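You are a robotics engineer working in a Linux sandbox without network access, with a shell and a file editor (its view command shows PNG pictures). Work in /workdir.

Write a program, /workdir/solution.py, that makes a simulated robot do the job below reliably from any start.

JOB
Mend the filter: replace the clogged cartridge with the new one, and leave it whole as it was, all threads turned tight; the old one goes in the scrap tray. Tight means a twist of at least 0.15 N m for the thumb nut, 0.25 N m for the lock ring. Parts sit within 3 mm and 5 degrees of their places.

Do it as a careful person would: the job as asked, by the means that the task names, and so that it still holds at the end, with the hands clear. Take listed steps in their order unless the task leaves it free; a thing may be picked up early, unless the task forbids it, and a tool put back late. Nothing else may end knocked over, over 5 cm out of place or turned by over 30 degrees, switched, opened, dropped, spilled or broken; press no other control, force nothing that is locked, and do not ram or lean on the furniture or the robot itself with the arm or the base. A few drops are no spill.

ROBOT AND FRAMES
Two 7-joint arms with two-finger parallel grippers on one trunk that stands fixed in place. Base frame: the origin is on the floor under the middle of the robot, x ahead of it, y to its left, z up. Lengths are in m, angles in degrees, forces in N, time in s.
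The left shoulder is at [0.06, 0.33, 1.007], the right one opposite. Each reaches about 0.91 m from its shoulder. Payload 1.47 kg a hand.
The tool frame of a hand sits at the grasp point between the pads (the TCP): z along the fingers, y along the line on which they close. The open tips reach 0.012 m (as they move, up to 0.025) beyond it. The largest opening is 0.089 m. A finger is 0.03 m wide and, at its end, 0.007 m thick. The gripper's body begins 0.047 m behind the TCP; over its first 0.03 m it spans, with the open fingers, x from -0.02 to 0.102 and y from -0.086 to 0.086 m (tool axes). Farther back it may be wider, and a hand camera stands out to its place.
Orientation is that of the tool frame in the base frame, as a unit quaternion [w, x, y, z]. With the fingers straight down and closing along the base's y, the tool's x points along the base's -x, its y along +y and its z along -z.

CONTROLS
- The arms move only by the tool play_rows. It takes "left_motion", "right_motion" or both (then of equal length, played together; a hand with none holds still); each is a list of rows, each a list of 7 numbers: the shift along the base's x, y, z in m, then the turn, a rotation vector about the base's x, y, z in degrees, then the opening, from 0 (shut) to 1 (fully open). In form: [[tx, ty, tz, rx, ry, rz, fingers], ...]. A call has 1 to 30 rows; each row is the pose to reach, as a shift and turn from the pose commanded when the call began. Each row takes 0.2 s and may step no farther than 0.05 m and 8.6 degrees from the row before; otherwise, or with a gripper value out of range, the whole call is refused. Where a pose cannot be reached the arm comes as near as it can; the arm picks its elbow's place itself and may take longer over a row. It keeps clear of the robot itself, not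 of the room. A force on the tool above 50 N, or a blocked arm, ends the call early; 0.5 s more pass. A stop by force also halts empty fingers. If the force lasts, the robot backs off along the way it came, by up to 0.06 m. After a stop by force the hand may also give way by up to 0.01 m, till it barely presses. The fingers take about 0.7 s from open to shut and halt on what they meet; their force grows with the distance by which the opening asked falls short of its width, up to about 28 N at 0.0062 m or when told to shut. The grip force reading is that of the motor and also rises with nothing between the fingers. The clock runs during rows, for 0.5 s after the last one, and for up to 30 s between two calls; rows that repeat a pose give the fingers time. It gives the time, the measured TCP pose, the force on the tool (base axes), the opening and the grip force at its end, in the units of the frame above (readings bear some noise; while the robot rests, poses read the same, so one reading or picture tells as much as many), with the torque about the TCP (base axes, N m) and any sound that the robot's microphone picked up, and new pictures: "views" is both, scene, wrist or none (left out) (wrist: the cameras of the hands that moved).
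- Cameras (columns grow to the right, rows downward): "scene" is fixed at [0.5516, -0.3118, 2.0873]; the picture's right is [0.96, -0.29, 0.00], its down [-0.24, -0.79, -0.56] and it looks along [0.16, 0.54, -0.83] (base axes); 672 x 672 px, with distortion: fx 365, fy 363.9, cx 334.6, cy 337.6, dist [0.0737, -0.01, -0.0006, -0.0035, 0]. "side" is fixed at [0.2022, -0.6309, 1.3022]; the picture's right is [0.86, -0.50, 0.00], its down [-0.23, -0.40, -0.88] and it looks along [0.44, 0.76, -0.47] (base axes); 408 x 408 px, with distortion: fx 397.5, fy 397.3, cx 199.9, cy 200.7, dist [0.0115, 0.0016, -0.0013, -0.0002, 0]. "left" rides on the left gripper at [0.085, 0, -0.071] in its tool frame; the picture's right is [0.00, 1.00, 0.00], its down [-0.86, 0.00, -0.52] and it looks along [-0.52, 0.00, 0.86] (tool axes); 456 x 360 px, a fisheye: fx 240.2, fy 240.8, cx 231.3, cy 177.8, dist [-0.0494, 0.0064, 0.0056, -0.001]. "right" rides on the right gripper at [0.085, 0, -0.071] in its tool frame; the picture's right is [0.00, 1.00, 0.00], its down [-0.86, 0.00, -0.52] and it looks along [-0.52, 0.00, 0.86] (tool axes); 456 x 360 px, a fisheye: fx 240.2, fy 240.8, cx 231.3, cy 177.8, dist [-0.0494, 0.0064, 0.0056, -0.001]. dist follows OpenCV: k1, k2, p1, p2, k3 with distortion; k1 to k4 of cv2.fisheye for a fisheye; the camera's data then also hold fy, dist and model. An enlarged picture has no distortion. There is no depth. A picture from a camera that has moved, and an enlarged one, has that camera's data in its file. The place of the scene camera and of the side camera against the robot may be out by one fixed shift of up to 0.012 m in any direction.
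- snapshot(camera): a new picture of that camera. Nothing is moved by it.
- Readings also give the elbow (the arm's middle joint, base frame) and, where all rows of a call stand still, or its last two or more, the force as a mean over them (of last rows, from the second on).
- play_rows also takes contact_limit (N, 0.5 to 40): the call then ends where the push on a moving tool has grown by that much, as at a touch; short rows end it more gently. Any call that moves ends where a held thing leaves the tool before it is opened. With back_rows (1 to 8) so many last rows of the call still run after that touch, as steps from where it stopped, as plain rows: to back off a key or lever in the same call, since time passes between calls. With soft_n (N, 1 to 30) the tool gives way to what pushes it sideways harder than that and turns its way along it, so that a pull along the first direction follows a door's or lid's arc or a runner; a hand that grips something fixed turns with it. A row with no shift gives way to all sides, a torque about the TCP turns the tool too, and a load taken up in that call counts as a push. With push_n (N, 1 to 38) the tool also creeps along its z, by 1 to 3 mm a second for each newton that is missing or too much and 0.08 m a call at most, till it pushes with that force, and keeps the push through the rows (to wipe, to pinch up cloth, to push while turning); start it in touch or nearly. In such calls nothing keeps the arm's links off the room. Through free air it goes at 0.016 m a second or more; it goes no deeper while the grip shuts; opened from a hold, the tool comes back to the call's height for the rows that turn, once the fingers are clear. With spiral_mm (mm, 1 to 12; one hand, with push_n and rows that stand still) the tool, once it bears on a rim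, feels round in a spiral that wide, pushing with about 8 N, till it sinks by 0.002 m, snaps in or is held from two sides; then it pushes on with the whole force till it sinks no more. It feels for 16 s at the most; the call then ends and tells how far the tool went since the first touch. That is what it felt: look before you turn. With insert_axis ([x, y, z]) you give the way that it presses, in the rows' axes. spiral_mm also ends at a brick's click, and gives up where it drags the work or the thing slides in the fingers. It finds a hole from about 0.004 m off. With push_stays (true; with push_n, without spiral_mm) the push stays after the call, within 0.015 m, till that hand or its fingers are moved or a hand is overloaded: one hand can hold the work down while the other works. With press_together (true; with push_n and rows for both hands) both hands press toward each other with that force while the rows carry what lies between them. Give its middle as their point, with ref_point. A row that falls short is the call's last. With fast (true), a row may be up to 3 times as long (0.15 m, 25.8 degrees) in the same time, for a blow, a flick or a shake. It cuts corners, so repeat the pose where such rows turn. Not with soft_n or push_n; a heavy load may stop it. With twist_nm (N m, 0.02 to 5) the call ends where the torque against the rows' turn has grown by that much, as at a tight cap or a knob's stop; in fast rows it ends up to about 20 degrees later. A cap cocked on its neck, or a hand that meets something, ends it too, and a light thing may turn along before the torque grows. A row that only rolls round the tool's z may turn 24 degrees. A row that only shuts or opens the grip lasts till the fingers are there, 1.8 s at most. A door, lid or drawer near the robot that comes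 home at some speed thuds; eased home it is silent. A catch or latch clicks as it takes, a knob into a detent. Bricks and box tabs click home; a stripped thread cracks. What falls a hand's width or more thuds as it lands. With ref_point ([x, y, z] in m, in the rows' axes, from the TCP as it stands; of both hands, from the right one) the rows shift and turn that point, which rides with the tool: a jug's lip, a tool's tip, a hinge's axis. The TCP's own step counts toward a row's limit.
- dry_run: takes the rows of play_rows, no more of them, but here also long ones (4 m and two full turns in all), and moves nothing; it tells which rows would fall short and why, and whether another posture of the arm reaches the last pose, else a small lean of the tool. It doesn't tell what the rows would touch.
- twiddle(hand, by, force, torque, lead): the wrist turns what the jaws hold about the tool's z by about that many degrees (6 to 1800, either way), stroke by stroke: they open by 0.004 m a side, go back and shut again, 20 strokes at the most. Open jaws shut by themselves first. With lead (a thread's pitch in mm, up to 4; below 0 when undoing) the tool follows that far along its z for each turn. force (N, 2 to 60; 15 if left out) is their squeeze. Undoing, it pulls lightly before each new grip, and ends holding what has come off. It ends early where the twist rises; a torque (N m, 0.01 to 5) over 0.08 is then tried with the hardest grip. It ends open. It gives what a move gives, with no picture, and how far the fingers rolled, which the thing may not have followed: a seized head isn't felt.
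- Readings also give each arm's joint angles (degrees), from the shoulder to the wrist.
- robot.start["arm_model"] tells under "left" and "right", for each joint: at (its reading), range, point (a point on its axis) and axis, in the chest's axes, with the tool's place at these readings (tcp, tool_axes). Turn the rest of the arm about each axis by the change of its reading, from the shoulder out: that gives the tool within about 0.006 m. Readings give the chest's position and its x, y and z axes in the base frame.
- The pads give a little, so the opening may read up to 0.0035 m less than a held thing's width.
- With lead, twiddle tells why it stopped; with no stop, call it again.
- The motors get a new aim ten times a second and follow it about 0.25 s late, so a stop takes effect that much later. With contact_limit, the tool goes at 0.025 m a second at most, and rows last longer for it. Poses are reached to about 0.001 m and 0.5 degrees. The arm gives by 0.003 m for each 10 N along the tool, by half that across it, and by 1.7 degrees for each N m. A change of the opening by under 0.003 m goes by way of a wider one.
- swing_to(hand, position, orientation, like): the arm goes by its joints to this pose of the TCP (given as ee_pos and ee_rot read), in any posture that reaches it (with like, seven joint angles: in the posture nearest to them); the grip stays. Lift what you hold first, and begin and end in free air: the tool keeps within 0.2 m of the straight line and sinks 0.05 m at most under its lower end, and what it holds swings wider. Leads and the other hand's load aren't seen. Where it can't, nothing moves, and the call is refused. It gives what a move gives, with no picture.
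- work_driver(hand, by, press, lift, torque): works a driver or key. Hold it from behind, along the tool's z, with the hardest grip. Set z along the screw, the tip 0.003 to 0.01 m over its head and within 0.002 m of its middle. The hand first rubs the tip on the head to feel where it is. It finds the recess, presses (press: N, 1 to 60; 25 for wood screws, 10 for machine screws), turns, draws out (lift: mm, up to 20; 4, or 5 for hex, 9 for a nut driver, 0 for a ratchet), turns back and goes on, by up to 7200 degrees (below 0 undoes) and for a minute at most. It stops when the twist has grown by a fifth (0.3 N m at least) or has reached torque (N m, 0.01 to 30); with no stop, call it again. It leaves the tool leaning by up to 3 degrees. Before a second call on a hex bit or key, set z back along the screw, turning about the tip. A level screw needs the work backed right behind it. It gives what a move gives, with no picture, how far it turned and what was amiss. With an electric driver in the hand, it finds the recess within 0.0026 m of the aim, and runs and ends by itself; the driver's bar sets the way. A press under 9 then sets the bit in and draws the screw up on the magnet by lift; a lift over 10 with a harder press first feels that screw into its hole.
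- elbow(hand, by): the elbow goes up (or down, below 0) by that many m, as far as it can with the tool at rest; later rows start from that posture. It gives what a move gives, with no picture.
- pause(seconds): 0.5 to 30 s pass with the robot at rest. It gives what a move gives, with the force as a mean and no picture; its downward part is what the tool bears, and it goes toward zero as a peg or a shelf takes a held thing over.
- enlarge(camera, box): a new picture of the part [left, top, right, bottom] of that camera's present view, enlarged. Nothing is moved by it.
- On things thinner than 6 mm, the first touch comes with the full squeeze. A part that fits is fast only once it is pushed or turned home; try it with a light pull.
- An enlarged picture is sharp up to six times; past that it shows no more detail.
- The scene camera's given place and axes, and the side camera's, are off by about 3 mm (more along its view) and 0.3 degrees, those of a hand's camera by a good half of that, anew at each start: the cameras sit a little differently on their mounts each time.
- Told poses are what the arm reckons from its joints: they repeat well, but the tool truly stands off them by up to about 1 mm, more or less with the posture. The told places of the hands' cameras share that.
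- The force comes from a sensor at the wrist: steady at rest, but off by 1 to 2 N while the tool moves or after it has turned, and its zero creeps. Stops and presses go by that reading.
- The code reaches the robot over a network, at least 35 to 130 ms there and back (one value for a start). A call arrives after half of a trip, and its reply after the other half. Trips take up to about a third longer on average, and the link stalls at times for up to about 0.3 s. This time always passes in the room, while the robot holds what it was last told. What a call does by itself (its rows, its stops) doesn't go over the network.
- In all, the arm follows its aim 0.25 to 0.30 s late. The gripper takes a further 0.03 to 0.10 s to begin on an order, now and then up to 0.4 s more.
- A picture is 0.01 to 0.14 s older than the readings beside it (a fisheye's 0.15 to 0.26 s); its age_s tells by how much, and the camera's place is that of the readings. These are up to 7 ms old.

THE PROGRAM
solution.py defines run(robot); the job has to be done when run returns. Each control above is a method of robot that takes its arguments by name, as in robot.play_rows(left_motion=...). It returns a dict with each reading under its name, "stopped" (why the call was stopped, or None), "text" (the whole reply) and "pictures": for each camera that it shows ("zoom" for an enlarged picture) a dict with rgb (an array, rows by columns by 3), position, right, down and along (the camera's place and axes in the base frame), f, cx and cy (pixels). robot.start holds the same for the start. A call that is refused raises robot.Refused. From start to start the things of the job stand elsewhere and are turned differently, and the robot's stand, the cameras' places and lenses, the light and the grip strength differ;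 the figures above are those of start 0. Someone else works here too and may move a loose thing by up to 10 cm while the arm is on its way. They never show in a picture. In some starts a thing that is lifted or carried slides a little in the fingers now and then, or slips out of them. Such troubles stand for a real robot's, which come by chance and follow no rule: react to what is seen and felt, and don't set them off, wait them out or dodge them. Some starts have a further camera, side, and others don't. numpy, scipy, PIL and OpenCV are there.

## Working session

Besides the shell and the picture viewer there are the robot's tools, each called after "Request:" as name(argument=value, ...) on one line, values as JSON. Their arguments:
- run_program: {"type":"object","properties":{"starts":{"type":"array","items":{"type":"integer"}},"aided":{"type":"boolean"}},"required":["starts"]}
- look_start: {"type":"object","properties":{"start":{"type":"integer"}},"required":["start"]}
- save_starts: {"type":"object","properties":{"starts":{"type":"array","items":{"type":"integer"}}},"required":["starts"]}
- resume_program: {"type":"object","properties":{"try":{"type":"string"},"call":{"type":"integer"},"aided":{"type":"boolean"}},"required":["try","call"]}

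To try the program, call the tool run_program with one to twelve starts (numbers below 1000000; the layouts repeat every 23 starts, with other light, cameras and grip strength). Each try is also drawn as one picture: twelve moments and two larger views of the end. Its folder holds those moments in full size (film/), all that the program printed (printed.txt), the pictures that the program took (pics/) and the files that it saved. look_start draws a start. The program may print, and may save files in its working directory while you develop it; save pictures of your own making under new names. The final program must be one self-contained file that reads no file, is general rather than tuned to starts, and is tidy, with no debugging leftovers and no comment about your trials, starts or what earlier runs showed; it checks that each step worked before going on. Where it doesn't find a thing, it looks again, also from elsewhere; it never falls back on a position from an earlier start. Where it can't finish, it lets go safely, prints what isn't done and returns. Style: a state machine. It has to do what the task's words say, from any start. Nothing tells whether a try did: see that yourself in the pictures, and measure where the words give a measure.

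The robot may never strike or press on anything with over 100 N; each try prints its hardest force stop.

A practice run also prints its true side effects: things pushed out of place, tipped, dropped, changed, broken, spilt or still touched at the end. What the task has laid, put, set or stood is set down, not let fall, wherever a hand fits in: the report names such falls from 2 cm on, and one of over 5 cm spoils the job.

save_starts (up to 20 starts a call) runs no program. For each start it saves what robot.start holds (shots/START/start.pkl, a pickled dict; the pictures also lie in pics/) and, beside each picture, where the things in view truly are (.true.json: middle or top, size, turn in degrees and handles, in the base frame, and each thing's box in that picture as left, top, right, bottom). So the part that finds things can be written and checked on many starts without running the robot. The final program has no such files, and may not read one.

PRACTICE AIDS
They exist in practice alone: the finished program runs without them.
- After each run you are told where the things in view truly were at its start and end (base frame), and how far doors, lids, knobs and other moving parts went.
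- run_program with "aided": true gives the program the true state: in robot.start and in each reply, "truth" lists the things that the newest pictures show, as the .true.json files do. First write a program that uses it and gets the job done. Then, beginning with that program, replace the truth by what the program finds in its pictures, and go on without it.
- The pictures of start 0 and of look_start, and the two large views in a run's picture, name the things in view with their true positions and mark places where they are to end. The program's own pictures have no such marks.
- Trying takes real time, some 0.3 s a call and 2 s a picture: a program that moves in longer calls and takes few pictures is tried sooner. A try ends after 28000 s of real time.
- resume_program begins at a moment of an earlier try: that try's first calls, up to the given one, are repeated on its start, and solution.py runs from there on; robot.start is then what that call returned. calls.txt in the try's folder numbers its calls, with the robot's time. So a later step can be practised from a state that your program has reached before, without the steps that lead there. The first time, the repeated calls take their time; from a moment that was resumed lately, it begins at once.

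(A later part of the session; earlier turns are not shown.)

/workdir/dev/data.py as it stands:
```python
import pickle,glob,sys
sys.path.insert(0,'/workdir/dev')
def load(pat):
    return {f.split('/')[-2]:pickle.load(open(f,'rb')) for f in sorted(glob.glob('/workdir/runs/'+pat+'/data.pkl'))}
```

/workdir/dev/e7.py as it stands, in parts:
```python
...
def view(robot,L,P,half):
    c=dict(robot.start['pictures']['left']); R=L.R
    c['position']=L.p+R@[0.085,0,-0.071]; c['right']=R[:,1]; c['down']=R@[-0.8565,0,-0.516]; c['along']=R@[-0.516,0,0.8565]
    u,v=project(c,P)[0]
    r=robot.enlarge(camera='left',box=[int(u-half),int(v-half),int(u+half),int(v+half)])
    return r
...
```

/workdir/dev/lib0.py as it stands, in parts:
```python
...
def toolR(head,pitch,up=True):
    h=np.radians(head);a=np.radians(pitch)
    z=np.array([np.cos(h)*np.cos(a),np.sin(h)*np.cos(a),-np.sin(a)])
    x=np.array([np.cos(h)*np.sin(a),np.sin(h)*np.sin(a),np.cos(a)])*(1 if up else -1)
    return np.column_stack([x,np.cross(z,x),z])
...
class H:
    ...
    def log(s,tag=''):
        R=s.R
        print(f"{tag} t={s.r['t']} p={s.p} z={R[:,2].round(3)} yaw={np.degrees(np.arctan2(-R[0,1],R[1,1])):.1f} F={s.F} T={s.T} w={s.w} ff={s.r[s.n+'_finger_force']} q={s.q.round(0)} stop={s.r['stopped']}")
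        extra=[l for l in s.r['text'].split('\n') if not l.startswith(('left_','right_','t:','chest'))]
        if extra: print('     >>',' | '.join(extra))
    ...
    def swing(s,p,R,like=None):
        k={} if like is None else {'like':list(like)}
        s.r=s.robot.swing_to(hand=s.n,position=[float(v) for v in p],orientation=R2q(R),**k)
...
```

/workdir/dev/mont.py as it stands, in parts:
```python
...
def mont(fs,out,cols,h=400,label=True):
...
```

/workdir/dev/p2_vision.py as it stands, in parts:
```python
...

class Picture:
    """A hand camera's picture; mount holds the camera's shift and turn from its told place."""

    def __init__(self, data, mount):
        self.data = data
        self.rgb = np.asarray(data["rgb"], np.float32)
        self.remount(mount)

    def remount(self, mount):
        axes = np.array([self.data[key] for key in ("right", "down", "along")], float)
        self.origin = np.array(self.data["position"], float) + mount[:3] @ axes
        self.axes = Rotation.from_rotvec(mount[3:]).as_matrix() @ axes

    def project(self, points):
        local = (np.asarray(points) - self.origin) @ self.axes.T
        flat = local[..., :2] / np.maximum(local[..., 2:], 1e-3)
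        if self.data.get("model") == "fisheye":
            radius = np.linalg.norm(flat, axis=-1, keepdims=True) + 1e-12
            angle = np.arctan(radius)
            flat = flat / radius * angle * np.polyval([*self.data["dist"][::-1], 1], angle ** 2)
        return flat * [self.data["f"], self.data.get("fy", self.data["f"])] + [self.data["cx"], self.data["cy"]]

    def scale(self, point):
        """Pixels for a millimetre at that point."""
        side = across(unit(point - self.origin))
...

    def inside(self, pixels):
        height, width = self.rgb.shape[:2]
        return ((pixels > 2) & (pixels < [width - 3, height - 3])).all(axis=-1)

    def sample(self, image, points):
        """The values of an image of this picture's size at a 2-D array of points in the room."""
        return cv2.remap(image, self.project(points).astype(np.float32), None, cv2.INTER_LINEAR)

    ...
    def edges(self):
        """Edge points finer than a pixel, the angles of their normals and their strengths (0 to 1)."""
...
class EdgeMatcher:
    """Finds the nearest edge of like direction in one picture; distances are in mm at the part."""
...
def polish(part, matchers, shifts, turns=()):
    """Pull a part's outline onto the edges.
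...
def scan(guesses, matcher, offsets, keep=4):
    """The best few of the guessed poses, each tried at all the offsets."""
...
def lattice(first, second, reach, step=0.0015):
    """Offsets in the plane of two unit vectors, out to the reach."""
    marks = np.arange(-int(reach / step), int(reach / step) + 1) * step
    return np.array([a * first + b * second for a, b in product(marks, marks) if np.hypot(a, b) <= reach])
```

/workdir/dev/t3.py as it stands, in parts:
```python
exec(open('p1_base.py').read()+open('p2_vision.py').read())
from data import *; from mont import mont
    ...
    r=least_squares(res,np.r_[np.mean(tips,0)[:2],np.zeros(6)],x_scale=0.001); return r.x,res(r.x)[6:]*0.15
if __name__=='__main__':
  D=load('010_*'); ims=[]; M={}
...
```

View /workdir/v/a.jpg

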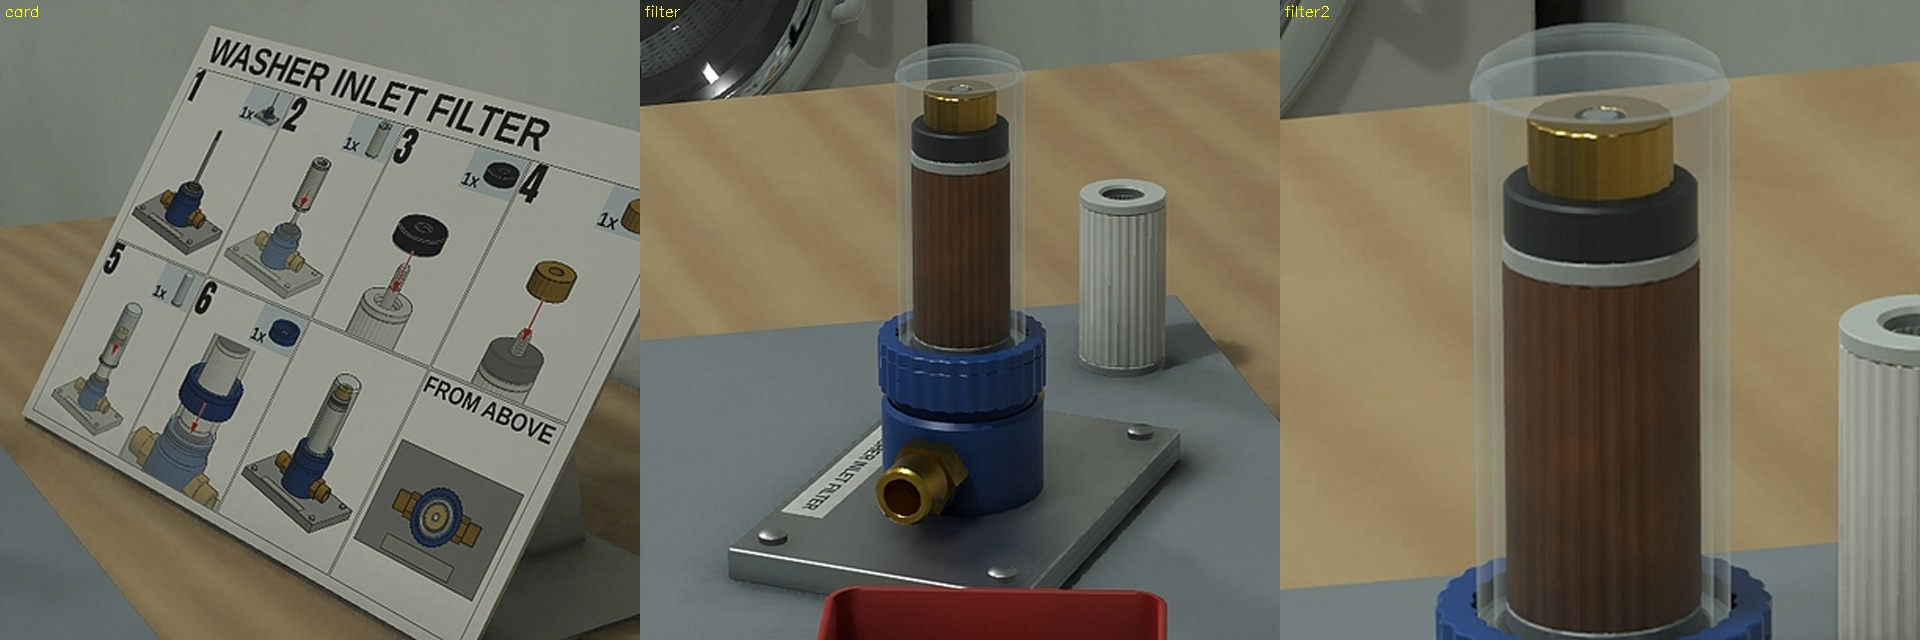

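```bash
cd /workdir; grep -h LAY runs/010_*/printed.txt | cut -c1-220 | head -8; python3 - <<'E'
import json,pickle,numpy as np
for s in range(23):
    import glob
    T={}
    for f in glob.glob(f'shots/{s}/pics/*.true.json'):
        for t in json.load(open(f))['things']: T[t['name']]=t
    F=np.array(T['filter head']['centre'][:2]); N=np.array(T['new cartridge']['centre'][:2]); S=np.array(T['filter scrap']['top'][:2])
    d=N-F; e=S-F
    print(s,F,T['filter head']['yaw'],'reach %.3f'%np.hypot(*(F-[.06,.33])),'new',N,'%.3f %.0f r%.3f'%(np.hypot(*d),np.degrees(np.arctan2(d[1],d[0])),np.hypot(*(N-[.06,.33]))),'tray %.3f %.0f r%.3f'%(np.hypot(*e),np.degrees(np.arctan2(e[1],e[0])),np.hypot(*(S-[.06,.33]))))
st=pickle.load(open('shots/0/start.pkl','rb'))
m=st['arm_model']['left']
for k,v in m.items(): print(k,np.round(v,3).tolist())
E
```

```text
LAY filter board {'name': 'filter board', 'centre': [0.677, 0.025, 0.744], 'size': [0.64, 0.27, 0.009], 'yaw': -96.0, 'tilt': 0, 'foot_top_z': [0.74, 0.749]}
LAY filter board {'name': 'filter board', 'centre': [0.66, 0.191, 0.744], 'size': [0.64, 0.27, 0.009], 'yaw': -93.0, 'tilt': 0, 'foot_top_z': [0.74, 0.749]}
LAY filter board {'name': 'filter board', 'centre': [0.746, 0.227, 0.744], 'size': [0.64, 0.27, 0.009], 'yaw': -87.0, 'tilt': 0, 'foot_top_z': [0.74, 0.749]}
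LAY filter board {'name': 'filter board', 'centre': [0.699, 0.037, 0.744], 'size': [0.64, 0.27, 0.009], 'yaw': -88.0, 'tilt': 0, 'foot_top_z': [0.74, 0.749]}
LAY filter board {'name': 'filter board', 'centre': [0.685, 0.07, 0.744], 'size': [0.64, 0.27, 0.009], 'yaw': -95.0, 'tilt': 0, 'foot_top_z': [0.74, 0.749]}
LAY filter board {'name': 'filter board', 'centre': [0.697, 0.157, 0.744], 'size': [0.64, 0.27, 0.009], 'yaw': -84.0, 'tilt': 0, 'foot_top_z': [0.74, 0.749]}
LAY filter board {'name': 'filter board', 'centre': [0.707, 0.079, 0.744], 'size': [0.64, 0.27, 0.009], 'yaw': -86.0, 'tilt': 0, 'foot_top_z': [0.74, 0.749]}
LAY filter board {'name': 'filter board', 'centre': [0.678, 0.276, 0.744], 'size': [0.64, 0.27, 0.009], 'yaw': -89.0, 'tilt': 0, 'foot_top_z': [0.74, 0.749]}
0 [0.687 0.11 ] -45.0 reach 0.664 new [0.727 0.393] 0.286 82 r0.670 tray 0.325 -97 r0.802
1 [0.651 0.323] -87.0 reach 0.591 new [0.655 0.164] 0.159 -89 r0.618 tray 0.372 -91 r0.699
2 [0.721 0.27 ] -90.0 reach 0.664 new [0.669 0.421] 0.160 109 r0.616 tray 0.285 -83 r0.777
3 [0.723 0.149] -51.0 reach 0.687 new [0.668 0.277] 0.139 113 r0.610 tray 0.351 -93 r0.838
4 [0.701 0.115] -100.0 reach 0.676 new [0.665 0.37 ] 0.258 98 r0.606 tray 0.286 -97 r0.785
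5 [0.702 0.219] -87.0 reach 0.652 new [0.671 0.366] 0.150 102 r0.612 tray 0.302 -86 r0.780
6 [0.645 0.184] -61.0 reach 0.603 new [0.609 0.337] 0.157 103 r0.549 tray 0.292 -80 r0.768
7 [0.682 0.116] -113.0 reach 0.658 new [0.824 0.217] 0.174 35 r0.772 tray 0.279 -82 r0.824
8 [0.667 0.122] -88.0 reach 0.642 new [0.721 0.459] 0.341 81 r0.673 tray 0.200 -86 r0.743
9 [0.705 0.248] -106.0 reach 0.650 new [0.598 0.39 ] 0.178 127 r0.541 tray 0.213 -96 r0.689
10 [0.724 0.284] -114.0 reach 0.666 new [0.69  0.444] 0.164 102 r0.640 tray 0.330 -96 r0.732
11 [0.671 0.224] -113.0 reach 0.620 new [0.706 0.029] 0.198 -80 r0.713 tray 0.344 -91 r0.753
12 [0.65  0.168] -126.0 reach 0.612 new [0.716 0.502] 0.340 79 r0.678 tray 0.209 -86 r0.710
13 [0.674 0.117] -75.0 reach 0.650 new [0.804 0.17 ] 0.140 22 r0.761 tray 0.317 -91 r0.805
14 [0.667 0.203] -82.0 reach 0.620 new [0.704 0.448] 0.248 81 r0.655 tray 0.312 -94 r0.732
15 [0.713 0.19 ] -99.0 reach 0.668 new [0.693 0.346] 0.157 97 r0.633 tray 0.243 -77 r0.803
16 [0.645 0.366] -65.0 reach 0.586 new [0.746 0.223] 0.175 -55 r0.694 tray 0.364 -84 r0.701
17 [0.68  0.162] -54.0 reach 0.642 new [0.772 0.351] 0.210 64 r0.712 tray 0.278 -90 r0.765
18 [0.704 0.107] -112.0 reach 0.682 new [0.821 0.248] 0.183 50 r0.765 tray 0.313 -101 r0.789
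19 [0.62  0.157] -104.0 reach 0.586 new [0.747 0.458] 0.327 67 r0.699 tray 0.239 -76 r0.738
20 [0.701 0.183] -109.0 reach 0.658 new [0.775 0.369] 0.200 68 r0.716 tray 0.353 -88 r0.824
21 [0.719 0.28 ] -130.0 reach 0.661 new [0.824 0.408] 0.166 51 r0.768 tray 0.191 -105 r0.655
22 [0.629 0.237] -68.0 reach 0.577 new [0.666 0.435] 0.201 79 r0.615 tray 0.343 -87 r0.729
at [60.07, -29.84, -21.86, 112.91, -10.77, 95.08, -140.06]
range [[-175.0, 175.0], [-116.0, 118.0], [-175.0, 175.0], [-3.0, 181.0], [-175.0, 175.0], [-95.0, 178.0], [-175.0, 175.0]]
point [[0.06, 0.33, 0.0], [0.06, 0.33, 0.0], [-0.013, 0.456, 0.254], [0.025, 0.43, 0.278], [0.291, 0.226, 0.384], [0.291, 0.226, 0.384], [0.349, 0.177, 0.287]]
axis [[0.0, 0.0, -1.0], [0.867, 0.499, 0.0], [0.248, -0.431, -0.867], [0.643, 0.743, -0.185], [-0.764, 0.639, -0.088], [0.642, 0.767, 0.001], [0.0, -0.001, 1.0]]Traceback (most recent call last):
  File "<stdin>", line 12, in <module>
    return _wrapfunc(a, 'round', decimals=decimals, out=out)
    return _wrapit(obj, method, *args, **kwds)
    result = getattr(arr, method)(*args, **kwds)
numpy._core._exceptions._UFuncOutputCastingError: Cannot cast ufunc 'multiply' output from dtype('float64') to dtype('bool') with casting rule 'same_kind'
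```

```bash
cd /workdir; python3 - <<'E'
import json,glob,numpy as np
for s in range(0,23):
    T={}
    for f in glob.glob(f'shots/{s}/pics/*.true.json'):
        for t in json.load(open(f))['things']: T[t['name']]=t
    if 'filter leaflet' in T and 'filter board' in T and s%2==0:
        l,b=T['filter leaflet'],T['filter board']; print(s,l['centre'],l['size'],l['yaw'],l['tilt'],l['foot_top_z'],b['centre'],b['yaw'])
    if s==22: print(T.get('scrap tray'))
E
cat > dev/e9.py <<'E'
def run(robot):
    L=H(robot); L.swing([0.53,0.18,1.12],toolR(0,60),[15,-20,0,100,0,50,15]); L.log()
    for rows in ([[0.1,0,-0.3,0,30,0,1]],[[0.1,0,-0.2,0,30,0,1],[0.5,0,-0.3,0,30,0,1]],[[0.1,0,-0.2,0,30,0,1],[0.1,0,-0.3,0,-50,0,1],[0.1,0,-0.3,0,0,200,1]],[[0,0,0,0,0,350,1]]):
        t=time.time()
        try:
            r=robot.dry_run(left_motion=rows); print({k:v for k,v in r.items()},time.time()-t)
        except robot.Refused as e: print('refused',e)
E
cat dev/lib0.py dev/e9.py > solution.py
```

```text
{'name': 'scrap tray', 'centre': [0.644, -0.106, 0.764], 'size': [0.13, 0.11, 0.03], 'yaw': -90.0, 'tilt': 0, 'foot_top_z': [0.749, 0.779], 'box': [66, 192, 112, 230]}
```

Request:
run_program(starts=[22], aided=true)

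```text
start 22: the program ran to its end; ended at 4 s after 5 calls; force stops 0; side effects: none; picture: runs/012_start22/film.png
truly, at the start (base frame, m): filter head middle [0.629, 0.237, 0.829], turned -68.0 degrees; new cartridge middle [0.666, 0.435, 0.785], turned -76.0 degrees; end disc middle [0.629, 0.237, 0.893], turned -68.0 degrees; filter dome middle [0.629, 0.237, 0.866], turned -68.0 degrees; thumb nut middle [0.629, 0.237, 0.904], turned -68.0 degrees; lock ring middle [0.629, 0.237, 0.81], turned -68.0 degrees; clogged cartridge middle [0.629, 0.237, 0.852], turned -68.0 degrees; filter scrap top [0.644, -0.106, 0.753], turned -90.0 degrees; scrap tray middle [0.644, -0.106, 0.764], turned -90.0 degrees
truly, at the end (base frame, m): filter head middle [0.629, 0.237, 0.829], turned -68.0 degrees; new cartridge middle [0.666, 0.435, 0.785], turned -76.0 degrees; end disc middle [0.629, 0.237, 0.893], turned -68.0 degrees; filter dome middle [0.629, 0.237, 0.866], turned -68.0 degrees; thumb nut middle [0.629, 0.237, 0.904], turned -68.0 degrees; lock ring middle [0.629, 0.237, 0.81], turned -68.0 degrees; clogged cartridge middle [0.629, 0.237, 0.852], turned -68.0 degrees; filter scrap top [0.644, -0.106, 0.753], turned -90.0 degrees; filter board middle [0.646, 0.134, 0.744], turned -90.0 degrees; scrap tray middle [0.644, -0.106, 0.764], turned -90.0 degrees
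t': 0, 'foot_top_z': [0.898, 0.91]}, {'name': 'lock ring', 'centre': [0.629, 0.237, 0.81], 'size': [0.059, 0.059, 0.019], 'yaw': -68.0, 'tilt': 0, 'foot_top_z': [0.801, 0.82]}, {'name': 'clogged cartridge', 'centre': [0.629, 0.237, 0.852], 'size': [0.035, 0.033, 0.072], 'yaw': -68.0, 'tilt': 0, 'foot_top_z': [0.816, 0.888]}, {'name': 'filter scrap', 'top': [0.644, -0.106, 0.753], 'size': [0.124, 0.104], 'yaw': -90.0}, {'name': 'filter board', 'centre': [0.646, 0.134, 0.744], 'size': [0.64, 0.27, 0.009], 'yaw': -90.0, 'tilt': 0, 'foot_top_z': [0.74, 0.749]}, {'name': 'scrap tray', 'centre': [0.644, -0.106, 0.764], 'size': [0.13, 0.11, 0.03], 'yaw': -90.0, 'tilt': 0, 'foot_top_z': [0.749, 0.779]}], 'pictures': {}} 1.7226462364196777
{'stopped': None, 'text': 'left hand would fall short: row 1 (row 1: the arm is stretched; short by 0.001 m and 212.0 degrees; another posture of the arm reaches the last pose)', 'left hand would fall short': 'row 1 (row 1: the arm is stretched; short by 0.001 m and 212.0 degrees; another posture of the arm reaches the last pose)', 'truth': [{'name': 'filter head', 'centre': [0.629, 0.237, 0.829], 'size': [0.16, 0.11, 0.161], 'yaw': -68.0, 'tilt': 0, 'foot_top_z': [0.749, 0.91]}, {'name': 'new cartridge', 'centre': [0.666, 0.435, 0.785], 'size': [0.035, 0.033, 0.072], 'yaw': -76.0, 'tilt': 0, 'foot_top_z': [0.749, 0.821]}, {'name': 'end disc', 'centre': [0.629, 0.237, 0.893], 'size': [0.034, 0.032, 0.01], 'yaw': -68.0, 'tilt': 0, 'foot_top_z': [0.888, 0.898]}, {'name': 'filter dome', 'centre': [0.629, 0.237, 0.866], 'size': [0.051, 0.05, 0.111], 'yaw': -68.0, 'tilt': 0, 'foot_top_z': [0.811, 0.922]}, {'name': 'thumb nut', 'centre': [0.629, 0.237, 0.904], 'size': [0.025, 0.025, 0.012], 'yaw': -68.0, 'tilt': 0, 'foot_top_z': [0.898, 0.91]}, {'name':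 'lock ring', 'centre': [0.629, 0.237, 0.81], 'size': [0.059, 0.059, 0.019], 'yaw': -68.0, 'tilt': 0, 'foot_top_z': [0.801, 0.82]}, {'name': 'clogged cartridge', 'centre': [0.629, 0.237, 0.852], 'size': [0.035, 0.033, 0.072], 'yaw': -68.0, 'tilt': 0, 'foot_top_z': [0.816, 0.888]}, {'name': 'filter scrap', 'top': [0.644, -0.106, 0.753], 'size': [0.124, 0.104], 'yaw': -90.0}, {'name': 'filter board', 'centre': [0.646, 0.134, 0.744], 'size': [0.64, 0.27, 0.009], 'yaw': -90.0, 'tilt': 0, 'foot_top_z': [0.74, 0.749]}, {'name': 'scrap tray', 'centre': [0.644, -0.106, 0.764], 'size': [0.13, 0.11, 0.03], 'yaw': -90.0, 'tilt': 0, 'foot_top_z': [0.749, 0.779]}], 'pictures': {}} 1.3996937274932861
```

```bash
cd /workdir; sed "s/'truth'.*pictures': {}}//" runs/012_start22/printed.txt | cut -c1-700;  grep -h "LAY.*leaflet" runs/010_*/printed.txt | cut -c1-220 | head -5; python3 - <<'E'
import sys; sys.path.insert(0,'dev')
from data import *
D=load('010_*')
for k,d in D.items():
    for e in d:
        T={t['name']:t for t in e['truth'] or []}
        if 'filter leaflet' in T: print(k,T['filter leaflet'],T['filter board']['centre']); break
E
```

```text
 t=4.3 p=[0.5301 0.1799 1.1198] z=[ 0.499  0.001 -0.867] yaw=-179.8 F=[0.3 0.4 1.3] T=[-0.07  0.12 -0.07] w=0.0888 ff=0.0 q=[ 33. -18. -10. 121. -18.  50.  31.] stop=None
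{'stopped': None, 'text': 'every row is in reach', 'every row is in reach': '',  0.17206048965454102
{'stopped': None, 'text': 'left hand would fall short: row 2 (row 2: the arm is stretched; short by 0.282 m and 0.0 degrees; no clear posture reaches the last pose from here)', 'left hand would fall short': 'row 2 (row 2: the arm is stretched; short by 0.282 m and 0.0 degrees; no clear posture reaches the last pose from here)',  0.7394299507141113
{'stopped': None, 'text': 'left hand would fall short: row 3 (row 3: the arm is stretched; short by 0.002 m and 46.0 degrees; another posture of the arm reaches the last pose)', 'left hand would fall short': 'row 3 (row 3: the arm is stretched; short by 0.002 m and 46.0 degrees; another posture of the arm reaches the last pose)',  1.7226462364196777
{'stopped': None, 'text': 'left hand would fall short: row 1 (row 1: the arm is stretched; short by 0.001 m and 212.0 degrees; another posture of the arm reaches the last pose)', 'left hand would fall short': 'row 1 (row 1: the arm is stretched; short by 0.001 m and 212.0 degrees; another posture of the arm reaches the last pose)',  1.3996937274932861
010_start23 {'name': 'filter leaflet', 'centre': [0.984, 0.024, 0.873], 'size': [0.42, 0.193, 0.265], 'yaw': -89.0, 'tilt': 0, 'foot_top_z': [0.74, 1.005]} [0.677, 0.025, 0.744]
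010_start24 {'name': 'filter leaflet', 'centre': [0.982, 0.3, 0.873], 'size': [0.42, 0.193, 0.265], 'yaw': -94.0, 'tilt': 0, 'foot_top_z': [0.74, 1.005]} [0.66, 0.191, 0.744]
010_start25 {'name': 'filter leaflet', 'centre': [1.042, 0.152, 0.873], 'size': [0.42, 0.193, 0.265], 'yaw': -91.0, 'tilt': 0, 'foot_top_z': [0.74, 1.005]} [0.746, 0.227, 0.744]
010_start26 {'name': 'filter leaflet', 'centre': [0.982, 0.058, 0.873], 'size': [0.42, 0.193, 0.265], 'yaw': -88.0, 'tilt': 0, 'foot_top_z': [0.74, 1.005]} [0.699, 0.037, 0.744]
010_start27 {'name': 'filter leaflet', 'centre': [0.989, 0.019, 0.873], 'size': [0.42, 0.193, 0.265], 'yaw': -92.0, 'tilt': 0, 'foot_top_z': [0.74, 1.005]} [0.685, 0.07, 0.744]
010_start28 {'name': 'filter leaflet', 'centre': [0.989, 0.169, 0.873], 'size': [0.42, 0.193, 0.265], 'yaw': -87.0, 'tilt': 0, 'foot_top_z': [0.74, 1.005]} [0.697, 0.157, 0.744]
010_start30 {'name': 'filter leaflet', 'centre': [0.991, 0.13, 0.873], 'size': [0.42, 0.193, 0.265], 'yaw': -92.0, 'tilt': 0, 'foot_top_z': [0.74, 1.005]} [0.707, 0.079, 0.744]
010_start32 {'name': 'filter leaflet', 'centre': [0.956, 0.262, 0.873], 'size': [0.42, 0.193, 0.265], 'yaw': -92.0, 'tilt': 0, 'foot_top_z': [0.74, 1.005]} [0.678, 0.276, 0.744]
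010_start33 {'name': 'filter leaflet', 'centre': [0.989, 0.263, 0.873], 'size': [0.42, 0.193, 0.265], 'yaw': -93.0, 'tilt': 0, 'foot_top_z': [0.74, 1.005]} [0.707, 0.195, 0.744]
010_start39 {'name': 'filter leaflet', 'centre': [0.968, 0.18, 0.873], 'size': [0.42, 0.193, 0.265], 'yaw': -96.0, 'tilt': 0, 'foot_top_z': [0.74, 1.005]} [0.675, 0.244, 0.744]
010_start41 {'name': 'filter leaflet', 'centre': [0.984, 0.127, 0.873], 'size': [0.42, 0.193, 0.265], 'yaw': -88.0, 'tilt': 0, 'foot_top_z': [0.74, 1.005]} [0.679, 0.037, 0.744]
010_start44 {'name': 'filter leaflet', 'centre': [1.034, 0.196, 0.873], 'size': [0.42, 0.193, 0.265], 'yaw': -79.0, 'tilt': 0, 'foot_top_z': [0.74, 1.005]} [0.714, 0.168, 0.744]
```

```bash
cd /workdir
cat > dev/p1_base.py <<'E'
"""Replace the cartridge of the washer inlet filter.

The lock ring is undone with a grip from the side; dome and ring, thumb nut and end disc are
parked on the mat; the clogged cartridge goes to the scrap tray; then the filter is built up
again round the new cartridge and both threads are tightened by the wrist's torque reading.
Everything is found with the hand cameras. Lengths are in metres and angles in degrees.
"""
import re
from collections import Counter
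from dataclasses import dataclass, replace
from enum import Enum, auto
from functools import cached_property, lru_cache
from itertools import groupby, product

import cv2
import numpy as np
from scipy.optimize import least_squares
from scipy.spatial import cKDTree
from scipy.spatial.transform import Rotation

AHEAD, LEFT, UP = np.eye(3)
MAT_TOP = 0.749
MAT_THICKNESS = 0.009


class Setback(Exception):
    """A step did not work; it is tried again after the hand has been cleared."""


@dataclass(frozen=True)
class Kind:
    """A round part. seat is its middle's height over the mat when fitted, hold the grip's over its middle."""
    name: str
    radius: float
    length: float
    bore: float
    colour: str
    seat: float
    hold: float = 0.0

    @property
    def flat(self):
        return self.length < self.radius


RING = Kind("lock ring", 0.0290, 0.019, 0.0235, "blue", 0.0615)
DOME = Kind("dome", 0.0225, 0.111, 0.0, "clear", 0.1175, 0.0215)
NUT = Kind("thumb nut", 0.0122, 0.012, 0.0042, "brass", 0.155, 0.0045)
DISC = Kind("end disc", 0.0168, 0.010, 0.0050, "black", 0.144, 0.0045)
OLD = Kind("clogged cartridge", 0.0172, 0.072, 0.0088, "brown", 0.103, 0.008)
NEW = replace(OLD, name="new cartridge", colour="white")
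TIP = Kind("rod's tip", 0.0029, 0.0, 0.0, "steel", 0.161)


def unit(vector):
    return vector / np.linalg.norm(vector)


def direction(heading):
    return np.array([np.cos(np.radians(heading)), np.sin(np.radians(heading)), 0.0])


def heading_of(vector):
    return np.degrees(np.arctan2(vector[1], vector[0]))


def wrap(angle):
    return (angle + 180) % 360 - 180


def at_height(point, z):
    return np.array([point[0], point[1], z])


def gap(a, b):
    """The distance of two points as seen from above."""
    return np.hypot(a[0] - b[0], a[1] - b[1])


def across(axis):
    """Two unit vectors at right angles to the axis and to each other."""
    first = unit(np.cross(axis, AHEAD if abs(axis[2]) > 0.7 else UP))
    return first, np.cross(axis, first)


def signed_distance(excess):
    """The distance from a solid, given by how much a point exceeds each of its half sizes."""
    return np.linalg.norm(np.maximum(excess, 0), axis=-1) + np.minimum(excess.max(axis=-1), 0)


@dataclass
class Part:
    """Where a round part is: its middle and the direction of its upper end."""
    kind: Kind
    centre: np.ndarray
    axis: np.ndarray
    score: float = 0.0

    @property
    def tilt(self):
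        return np.degrees(np.arccos(np.clip(self.axis[2], -1, 1)))

    @property
    def depth(self):
        """How far it reaches below its middle."""
        return abs(self.axis[2]) * self.kind.length / 2 + np.hypot(*self.axis[:2]) * self.kind.radius

    @property
    def top(self):
        return self.centre[2] + self.depth

    def point(self, along):
        """The point of the axis between the lower (-1) and the upper (+1) end."""
        return self.centre + self.axis * along * self.kind.length / 2

    def distance(self, points):
        along = (points - self.centre) @ self.axis
        radial = np.linalg.norm(points - self.centre - along[..., None] * self.axis, axis=-1)
        return signed_distance(np.stack([radial - self.kind.radius, abs(along) - self.kind.length / 2], axis=-1))


@dataclass
class Block:
    """A level box; its first half size runs along the heading."""
    centre: np.ndarray
    half: np.ndarray
    heading: float

    @property
    def axes(self):
        return np.column_stack([direction(self.heading), direction(self.heading + 90), UP])

    @property
    def top(self):
        return self.centre[2] + self.half[2]

    def excess(self, points):
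        return abs((points - self.centre) @ self.axes) - self.half

    def distance(self, points):
        return signed_distance(self.excess(points))

    def beside(self, points):
        """The distance as seen from above; below 0 inside."""
        return signed_distance(self.excess(points)[..., :2])


E
python3 - <<'E'
s=open('/workdir/dev/p2_vision.py').read()
a=s.index('class Picture:'); b=s.index('    def project(self')
s=s[:a]+'''class Picture:
    """A hand camera's picture. mount is the camera's shift and turn from its told place, in tool axes."""

    def __init__(self, data, tool_axes, mount):
        self.data, self.tool_axes = data, tool_axes
        self.remount(mount)

    def remount(self, mount):
        shift, turn = mount.reshape(2, 3) @ self.tool_axes.T
        self.origin = self.data["position"] + shift
        self.axes = Rotation.from_rotvec(turn).apply([self.data[key] for key in ("right", "down", "along")])

    @cached_property
    def rgb(self):
        return np.asarray(self.data["rgb"], np.float32)

'''+s[b:]
s=s.replace('''    def inside(self, pixels):''','''    def behind(self, point, z):
        """The point at height z that lies on the same line of sight."""
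        return self.origin + (point - self.origin) * (z - self.origin[2]) / (point[2] - self.origin[2])

    def inside(self, pixels):''')
s=s.rstrip('\n')+'''


def locate(guesses, picture, reach):
    """The part that suits the picture best, within a level reach of one of the guessed poses."""
    matcher = EdgeMatcher(picture, guesses[0].centre)
    found = []
    for part in scan(guesses, matcher, lattice(AHEAD, LEFT, reach)):
        shifts, turns = [0.003 * AHEAD, 0.003 * LEFT], []
        if part.tilt > 1:
            shifts, turns = [*shifts, 0.002 * UP], [8 * UP, 4 * across(part.axis)[0]]
        found.append(polish(part, [matcher], shifts, turns))
    return max(found, key=lambda part: part.score)


def coloured(colour, tones):
    """Where tones, taken against the mat's, are of that colour."""
    warm, green, light = np.moveaxis(tones, -1, 0)
    return {"blue": (warm < -0.4) & (light > -1.8),
            "brass": (warm > 0.6) & (green > 0.11),
            "black": (light < -0.8) & (abs(warm) < 0.4),
            "brown": (warm > 0.4) & (abs(green) < 0.25) & (light < -0.3),
            "white": (abs(warm) < 0.3) & (abs(green) < 0.15) & (light > -0.8),
            "red": (warm > 0.7) & (green < -0.25),
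            "clear": light > -0.8}[colour]


def skin(part, eye):
    """Points spread over the side and the end of a part that face the eye."""
    kind, (first, second) = part.kind, across(part.axis)
    turns = np.linspace(0, 2 * np.pi, 24, endpoint=False)[:, None]
    outward = np.cos(turns) * first + np.sin(turns) * second
    end = np.sign((eye - part.centre) @ part.axis)
    patches = [(part.point(along) + kind.radius * outward, outward) for along in (-0.7, -0.25, 0.25, 0.7)]
    patches.append((part.point(end) + (0.6 * kind.radius + 0.4 * kind.bore) * outward, end * part.axis))
    return np.vstack([points[(unit(eye - part.centre) * normals).sum(-1) * np.ones(len(points)) > 0.2]
                      for points, normals in patches])


'''
open('/workdir/dev/p2_vision.py','w').write(s)
E
cat > dev/p3_bench.py <<'E'
# ---------------------------------------------------------------------------------------------
# The bench and what stands on it
# ---------------------------------------------------------------------------------------------

CELL = 0.0025
CORNER = np.array([0.30, -0.60])


def plan_points(z):
    """A level grid over the bench."""
    cells = np.dstack(np.indices((340, 600))) * CELL + CORNER
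    return np.dstack([cells, np.full(cells.shape[:2], z)])


def plan_view(picture, z):
    """The tones of a wide picture on the grid, and where it shows them clear of the fingers."""
    points = plan_points(z)
    local = (points - picture.origin) @ picture.axes.T
    seen = (local[..., 1] < 0.14 * local[..., 2]) & (np.hypot(local[..., 0], local[..., 1]) < 1.35 * local[..., 2])
    return picture.sample(picture.tones, points), seen & picture.inside(picture.project(points))


def patches(mask, width):
    """The connected patches of a mask that are at least that wide, the largest first."""
    size = int(width / CELL) | 1
    opened = cv2.morphologyEx(mask.astype(np.uint8), cv2.MORPH_OPEN, np.ones((size, size), np.uint8))
    count, labels = cv2.connectedComponents(opened)
    return sorted((labels == label for label in range(1, count)), key=np.sum, reverse=True)


def block_round(patch, bottom, top):
    """The smallest block that covers a patch of the grid."""
    centre, size, heading = cv2.minAreaRect(np.argwhere(patch).astype(np.float32))
    return Block(at_height(CORNER + CELL * np.array(centre), (bottom + top) / 2),
                 np.array([*(CELL * np.array(size)), top - bottom]) / 2, heading)


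class Bench:
    """The table, the mat, the instruction card, the tray, the filter's head and the loose parts."""

    def __init__(self, picture):
        self.level = MAT_TOP
        tones, seen = plan_view(picture, self.level)
        warmth = (np.clip(tones[..., 0] + 0.5, 0, 1.4) * 180).astype(np.uint8)
        threshold, _ = cv2.threshold(warmth[seen], 0, 1, cv2.THRESH_OTSU)
        wood = seen & (warmth > threshold)
        solid_wood = np.any(patches(wood, 0.01), axis=0)
        self.table = cv2.fillConvexPoly(np.zeros(seen.shape, np.uint8), cv2.convexHull(
            np.argwhere(solid_wood)[:, ::-1].astype(np.int32)), 1).astype(bool)
        things = patches(self.table & seen & ~wood, 0.04)
        if not things:
            raise Setback("the mat is not in view")
        self.mat = block_round(things[0], self.level - MAT_THICKNESS, self.level)
        self.tone = np.median(tones[things[0]], axis=0)
        self.card = [step for patch in things[1:] if patch.sum() * CELL ** 2 > 0.008 for step in self.ramp(patch)]
        self.tray = self.find_tray(picture)
        self.axis = self.find_filter(picture)
        self.heading = 0.0
        self.parts = {}

    def ramp(self, patch):
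        """Steps that enclose a card which leans back from the near edge of a patch."""
        points = plan_points(self.level)[patch]
        back = min((block_round(patch, 0, 0).heading + 90 * quarter for quarter in range(4)),
                   key=lambda heading: abs(wrap(heading)))
        depth, side = points @ direction(back), points @ direction(back + 90)
        foot = depth.min() * direction(back) + (side.min() + side.max()) / 2 * direction(back + 90)
        return [Block(at_height(foot + (0.2 + 0.03 * step) * direction(back), self.level),
                      np.array([0.2, np.ptp(side) / 2, 0.065 * (step + 1)]), back) for step in range(4)]

    def find_tray(self, picture):
        """The red tray, or None if it is not wholly in view."""
        tones, seen = plan_view(picture, self.level + 0.025)
        for patch in patches(seen & coloured("red", tones - self.tone), 0.005)[:1]:
            tray = block_round(patch, self.level, self.level + 0.03)
            if 0.048 < min(tray.half[:2]) and 0.058 < max(tray.half[:2]) < 0.085:
                return tray
        return None

    def find_filter(self, picture):
        """Roughly where the filter stands, from the blue of its ring and head."""
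        points = plan_points(self.level + RING.seat)
        tones, seen = plan_view(picture, points[0, 0, 2])
        blue = seen & coloured("blue", tones - self.tone) & (self.mat.beside(points) < 0)
        blur = cv2.GaussianBlur(blue.astype(np.float32), (0, 0), 0.02 / CELL)
        if blur.max() < 0.1:
            raise Setback("the filter is not in view")
        return at_height(points.reshape(-1, 3)[blur.argmax()], 0.0)

    def find_plate(self, picture):
        """Set the heading of the filter's plate, along which its fittings lie, from the plate's edges."""
        matcher = EdgeMatcher(picture, self.plate.centre)
        marks = np.linspace(-1, 1, 25)
        rim = np.array([(m, s, 1) for s in (-1, 1) for m in marks] + [(s, m, 1) for s in (-1, 1) for m in marks])

        def agreement(heading):
            plate = replace(self.plate, heading=heading)
            points = plate.centre + (rim * plate.half) @ plate.axes.T
            tangents = np.repeat(plate.axes.T[:2], len(rim) // 2, axis=0)
            return matcher.agreement(points, matcher.normals(points, tangents), 3.0).mean()

        self.heading = max(range(0, 180, 2), key=agreement)

    def seated(self, kind):
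        """The part where it belongs on the filter."""
        return Part(kind, at_height(self.axis, self.level + kind.seat), UP)

    @property
    def plate(self):
        return Block(at_height(self.axis, self.level + 0.006), np.array([0.08, 0.055, 0.006]), self.heading)

    @property
    def head(self):
        """Solids that enclose the filter's fittings, its head and all that is built up on it."""
        return [Block(at_height(self.axis, self.level + 0.022), np.array([0.055, 0.013, 0.022]), self.heading),
                Part(replace(RING, length=0.076), at_height(self.axis, self.level + 0.038), UP),
                self.seated(DOME)]

    @property
    def tray_walls(self):
        tray = self.tray
        return [Block(tray.centre + sign * (tray.half[i] - 0.003) * tray.axes[:, i],
                      np.where(np.arange(3) == i, 0.003, tray.half), tray.heading)
                for i, sign in product((0, 1), (-1, 1))]

    def on_filter(self, part):
        return gap(part.centre, self.axis) < 0.015

    def obstacles(self, without=None):
        """All that stands up from the bench, but for one part."""
        loose = [part for kind, part in self.parts.items() if kind is not without and not self.on_filter(part)]
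        return [*self.head, *self.tray_walls, *self.card, *loose]

    def support(self, points, margin=0.0):
        """The height of what lies under the points, its edges widened by the margin."""
        height = np.full(np.shape(points)[:-1], self.level - MAT_THICKNESS)
        for block, top in ((self.mat, self.level), (self.tray, self.level + 0.004), (self.plate, self.plate.top)):
            height = np.where(block.beside(points) < margin, top, height)
        return height

    def resting(self, kind, point, axis):
        """The part as it would rest at that place."""
        part = Part(kind, point, axis)
        return replace(part, centre=at_height(point, self.support(point) + part.depth))

    def colour_share(self, part, picture):
        tones = picture.sample(picture.tones, skin(part, picture.origin)[None])[0]
        return coloured(part.kind.colour, tones - self.tone).mean()

    def hints(self, picture, kind, count=6):
        """Places in a wide picture that stand out from their surroundings in the colour of that part."""
        points = plan_points(self.level + 0.01)
        tones, seen = plan_view(picture, points[0, 0, 2])
        tones = tones - self.tone
        ground = cv2.medianBlur(np.clip(128 + 60 * tones, 0, 255).astype(np.uint8), 41) / 60 - 128 / 60
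        contrast = np.clip(np.linalg.norm(tones - ground, axis=2) / 0.3, 0, 1)
        weight = np.where(self.plate.beside(points) < 0.012, 0.3, 1.0) * (seen & self.table)
        for step in self.card[:1]:
            weight[step.beside(points) < 0] = 0
        sight = (picture.origin - points) / (picture.origin[2] - points[..., 2:])
        for solid, rise in product(self.head, np.arange(0.0, 0.17, 0.02)):
            weight[solid.distance(points + rise * sight) < 0.004] = 0
        evidence = cv2.GaussianBlur(weight * contrast * coloured(kind.colour, tones), (0, 0), 0.7 * kind.radius / CELL)
        for _ in range(count):
            if evidence.max() < 0.02:
                return
            place = points.reshape(-1, 3)[evidence.argmax()]
            evidence[np.linalg.norm(points - place, axis=2) < 0.035] = 0
            yield place


E
cat > dev/t4.py <<'E'
exec(open('p1_base.py').read()+open('p2_vision.py').read()+open('p3_bench.py').read())
from data import *; from mont import mont
import time
np.set_printoptions(precision=3,suppress=True,linewidth=200)
def box(im,pic,b,col):
    c=[b.centre+b.axes@(b.half*[x,y,1]) for x,y in((1,1),(1,-1),(-1,-1),(-1,1),(1,1))]
    P=np.vstack([np.linspace(c[i],c[i+1],20) for i in range(4)])
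    cv2.polylines(im,[pic.project(P).astype(np.int32)],False,col,1)
if __name__=='__main__':
  D=load('010_*'); ims=[]
  for k,d in D.items():
    e=d[0]; T={t['name']:t for t in e['truth']}; pic=Picture(e['cam'],e['R'],np.zeros(6)); t0=time.time()
    B=Bench(pic); F=np.array(T['filter head']['centre']); rough=B.axis-F; B.axis=F*[1,1,0]; B.find_plate(pic); t1=time.time()
    H=list(B.hints(pic,NEW)); N=np.array(T['new cartridge']['centre'])
    print(k[-2:],'mat',(B.mat.centre-T['filter board']['centre'])[:2],2*B.mat.half[:2],'tray',(B.tray.centre-T['filter scrap']['top'])[:2],2*B.tray.half[:2],'F',rough[:2],round(wrap(2*(B.heading-T['filter head']['yaw']))/2),'hints',[int(1000*gap(pic.behind(h,N[2]),N)) for h in H],len(B.card),round(t1-t0,1),round(time.time()-t1,1))
    im=e['cam']['rgb'][...,::-1].copy()
    box(im,pic,B.mat,(0,255,0));box(im,pic,B.tray,(255,255,0));box(im,pic,B.plate,(0,255,255))
    for c in B.card[:1]: box(im,pic,replace(c,half=c.half*[1,1,0]),(255,0,255))
    for i,h in enumerate(H): cv2.putText(im,str(i),tuple(pic.project(h).astype(int)),0,0.4,(0,0,255),1)
    ims.append(im[:240])
  mont(ims,'/workdir/v/a.jpg',4,240)
E
cd dev; python3 t4.py
```

```text
23 mat [-0.001 -0.003] [0.645 0.273] tray [0.001 0.   ] [0.143 0.112] F [-0.02   0.008] 1 hints [676, 1, 679, 129, 148, 684] 4 0.3 0.8
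24 mat [-0.002  0.002] [0.64  0.271] tray [0.    0.005] [0.133 0.11 ] F [-0.016 -0.018] -1 hints [264, 263, 324, 328, 276, 46] 4 0.3 0.8
25 mat [-0.003  0.001] [0.269 0.635] tray [-0.003  0.005] [0.112 0.131] F [-0.023 -0.012] 0 hints [494, 340, 298, 319, 17, 480] 4 0.3 0.8
26 mat [0.001 0.002] [0.273 0.642] tray [0.003 0.006] [0.138 0.11 ] F [-0.02   0.004] -1 hints [516, 513, 517, 134, 110, 4] 4 0.3 0.9
27 mat [0.003 0.011] [0.653 0.27 ] tray [0.004 0.009] [0.137 0.11 ] F [-0.021  0.013] 2 hints [576, 9, 565, 569, 144, 73] 4 0.3 0.9
28 mat [-0.001  0.004] [0.271 0.639] tray [-0.     0.008] [0.11  0.135] F [-0.024  0.001] 1 hints [486, 10, 496, 490, 127, 140] 4 0.3 0.9
30 mat [ 0.003 -0.001] [0.275 0.643] tray [0.001 0.   ] [0.111 0.141] F [-0.02   0.009] 1 hints [405, 354, 1, 472, 454, 160] 4 0.3 0.8
32 mat [-0.001 -0.002] [0.272 0.639] tray [-0.001 -0.001] [0.13 0.11] F [-0.022 -0.01 ] 0 hints [434, 38, 22, 406, 407, 235] 4 0.3 0.8
33 mat [0.002 0.001] [0.647 0.275] tray [ 0. -0.] [0.134 0.112] F [-0.019 -0.011] 0 hints [541, 23, 532, 537, 90, 144] 4 0.3 0.8
39 mat [ 0.003 -0.002] [0.271 0.637] tray [ 0.003 -0.   ] [0.133 0.107] F [-0.008 -0.026] 3 hints [263, 7, 300, 32, 322, 298] 4 0.3 0.8
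41 mat [0.015 0.   ] [0.641 0.297] tray [0.003 0.007] [0.137 0.11 ] F [-0.019  0.013] 4 hints [494, 385, 530, 235, 544, 2] 4 0.3 0.8
44 mat [0.002 0.001] [0.64  0.277] tray [0.001 0.001] [0.129 0.11 ] F [-0.021 -0.01 ] 0 hints [370, 203, 263, 410, 346, 28] 4 0.3 0.8
```

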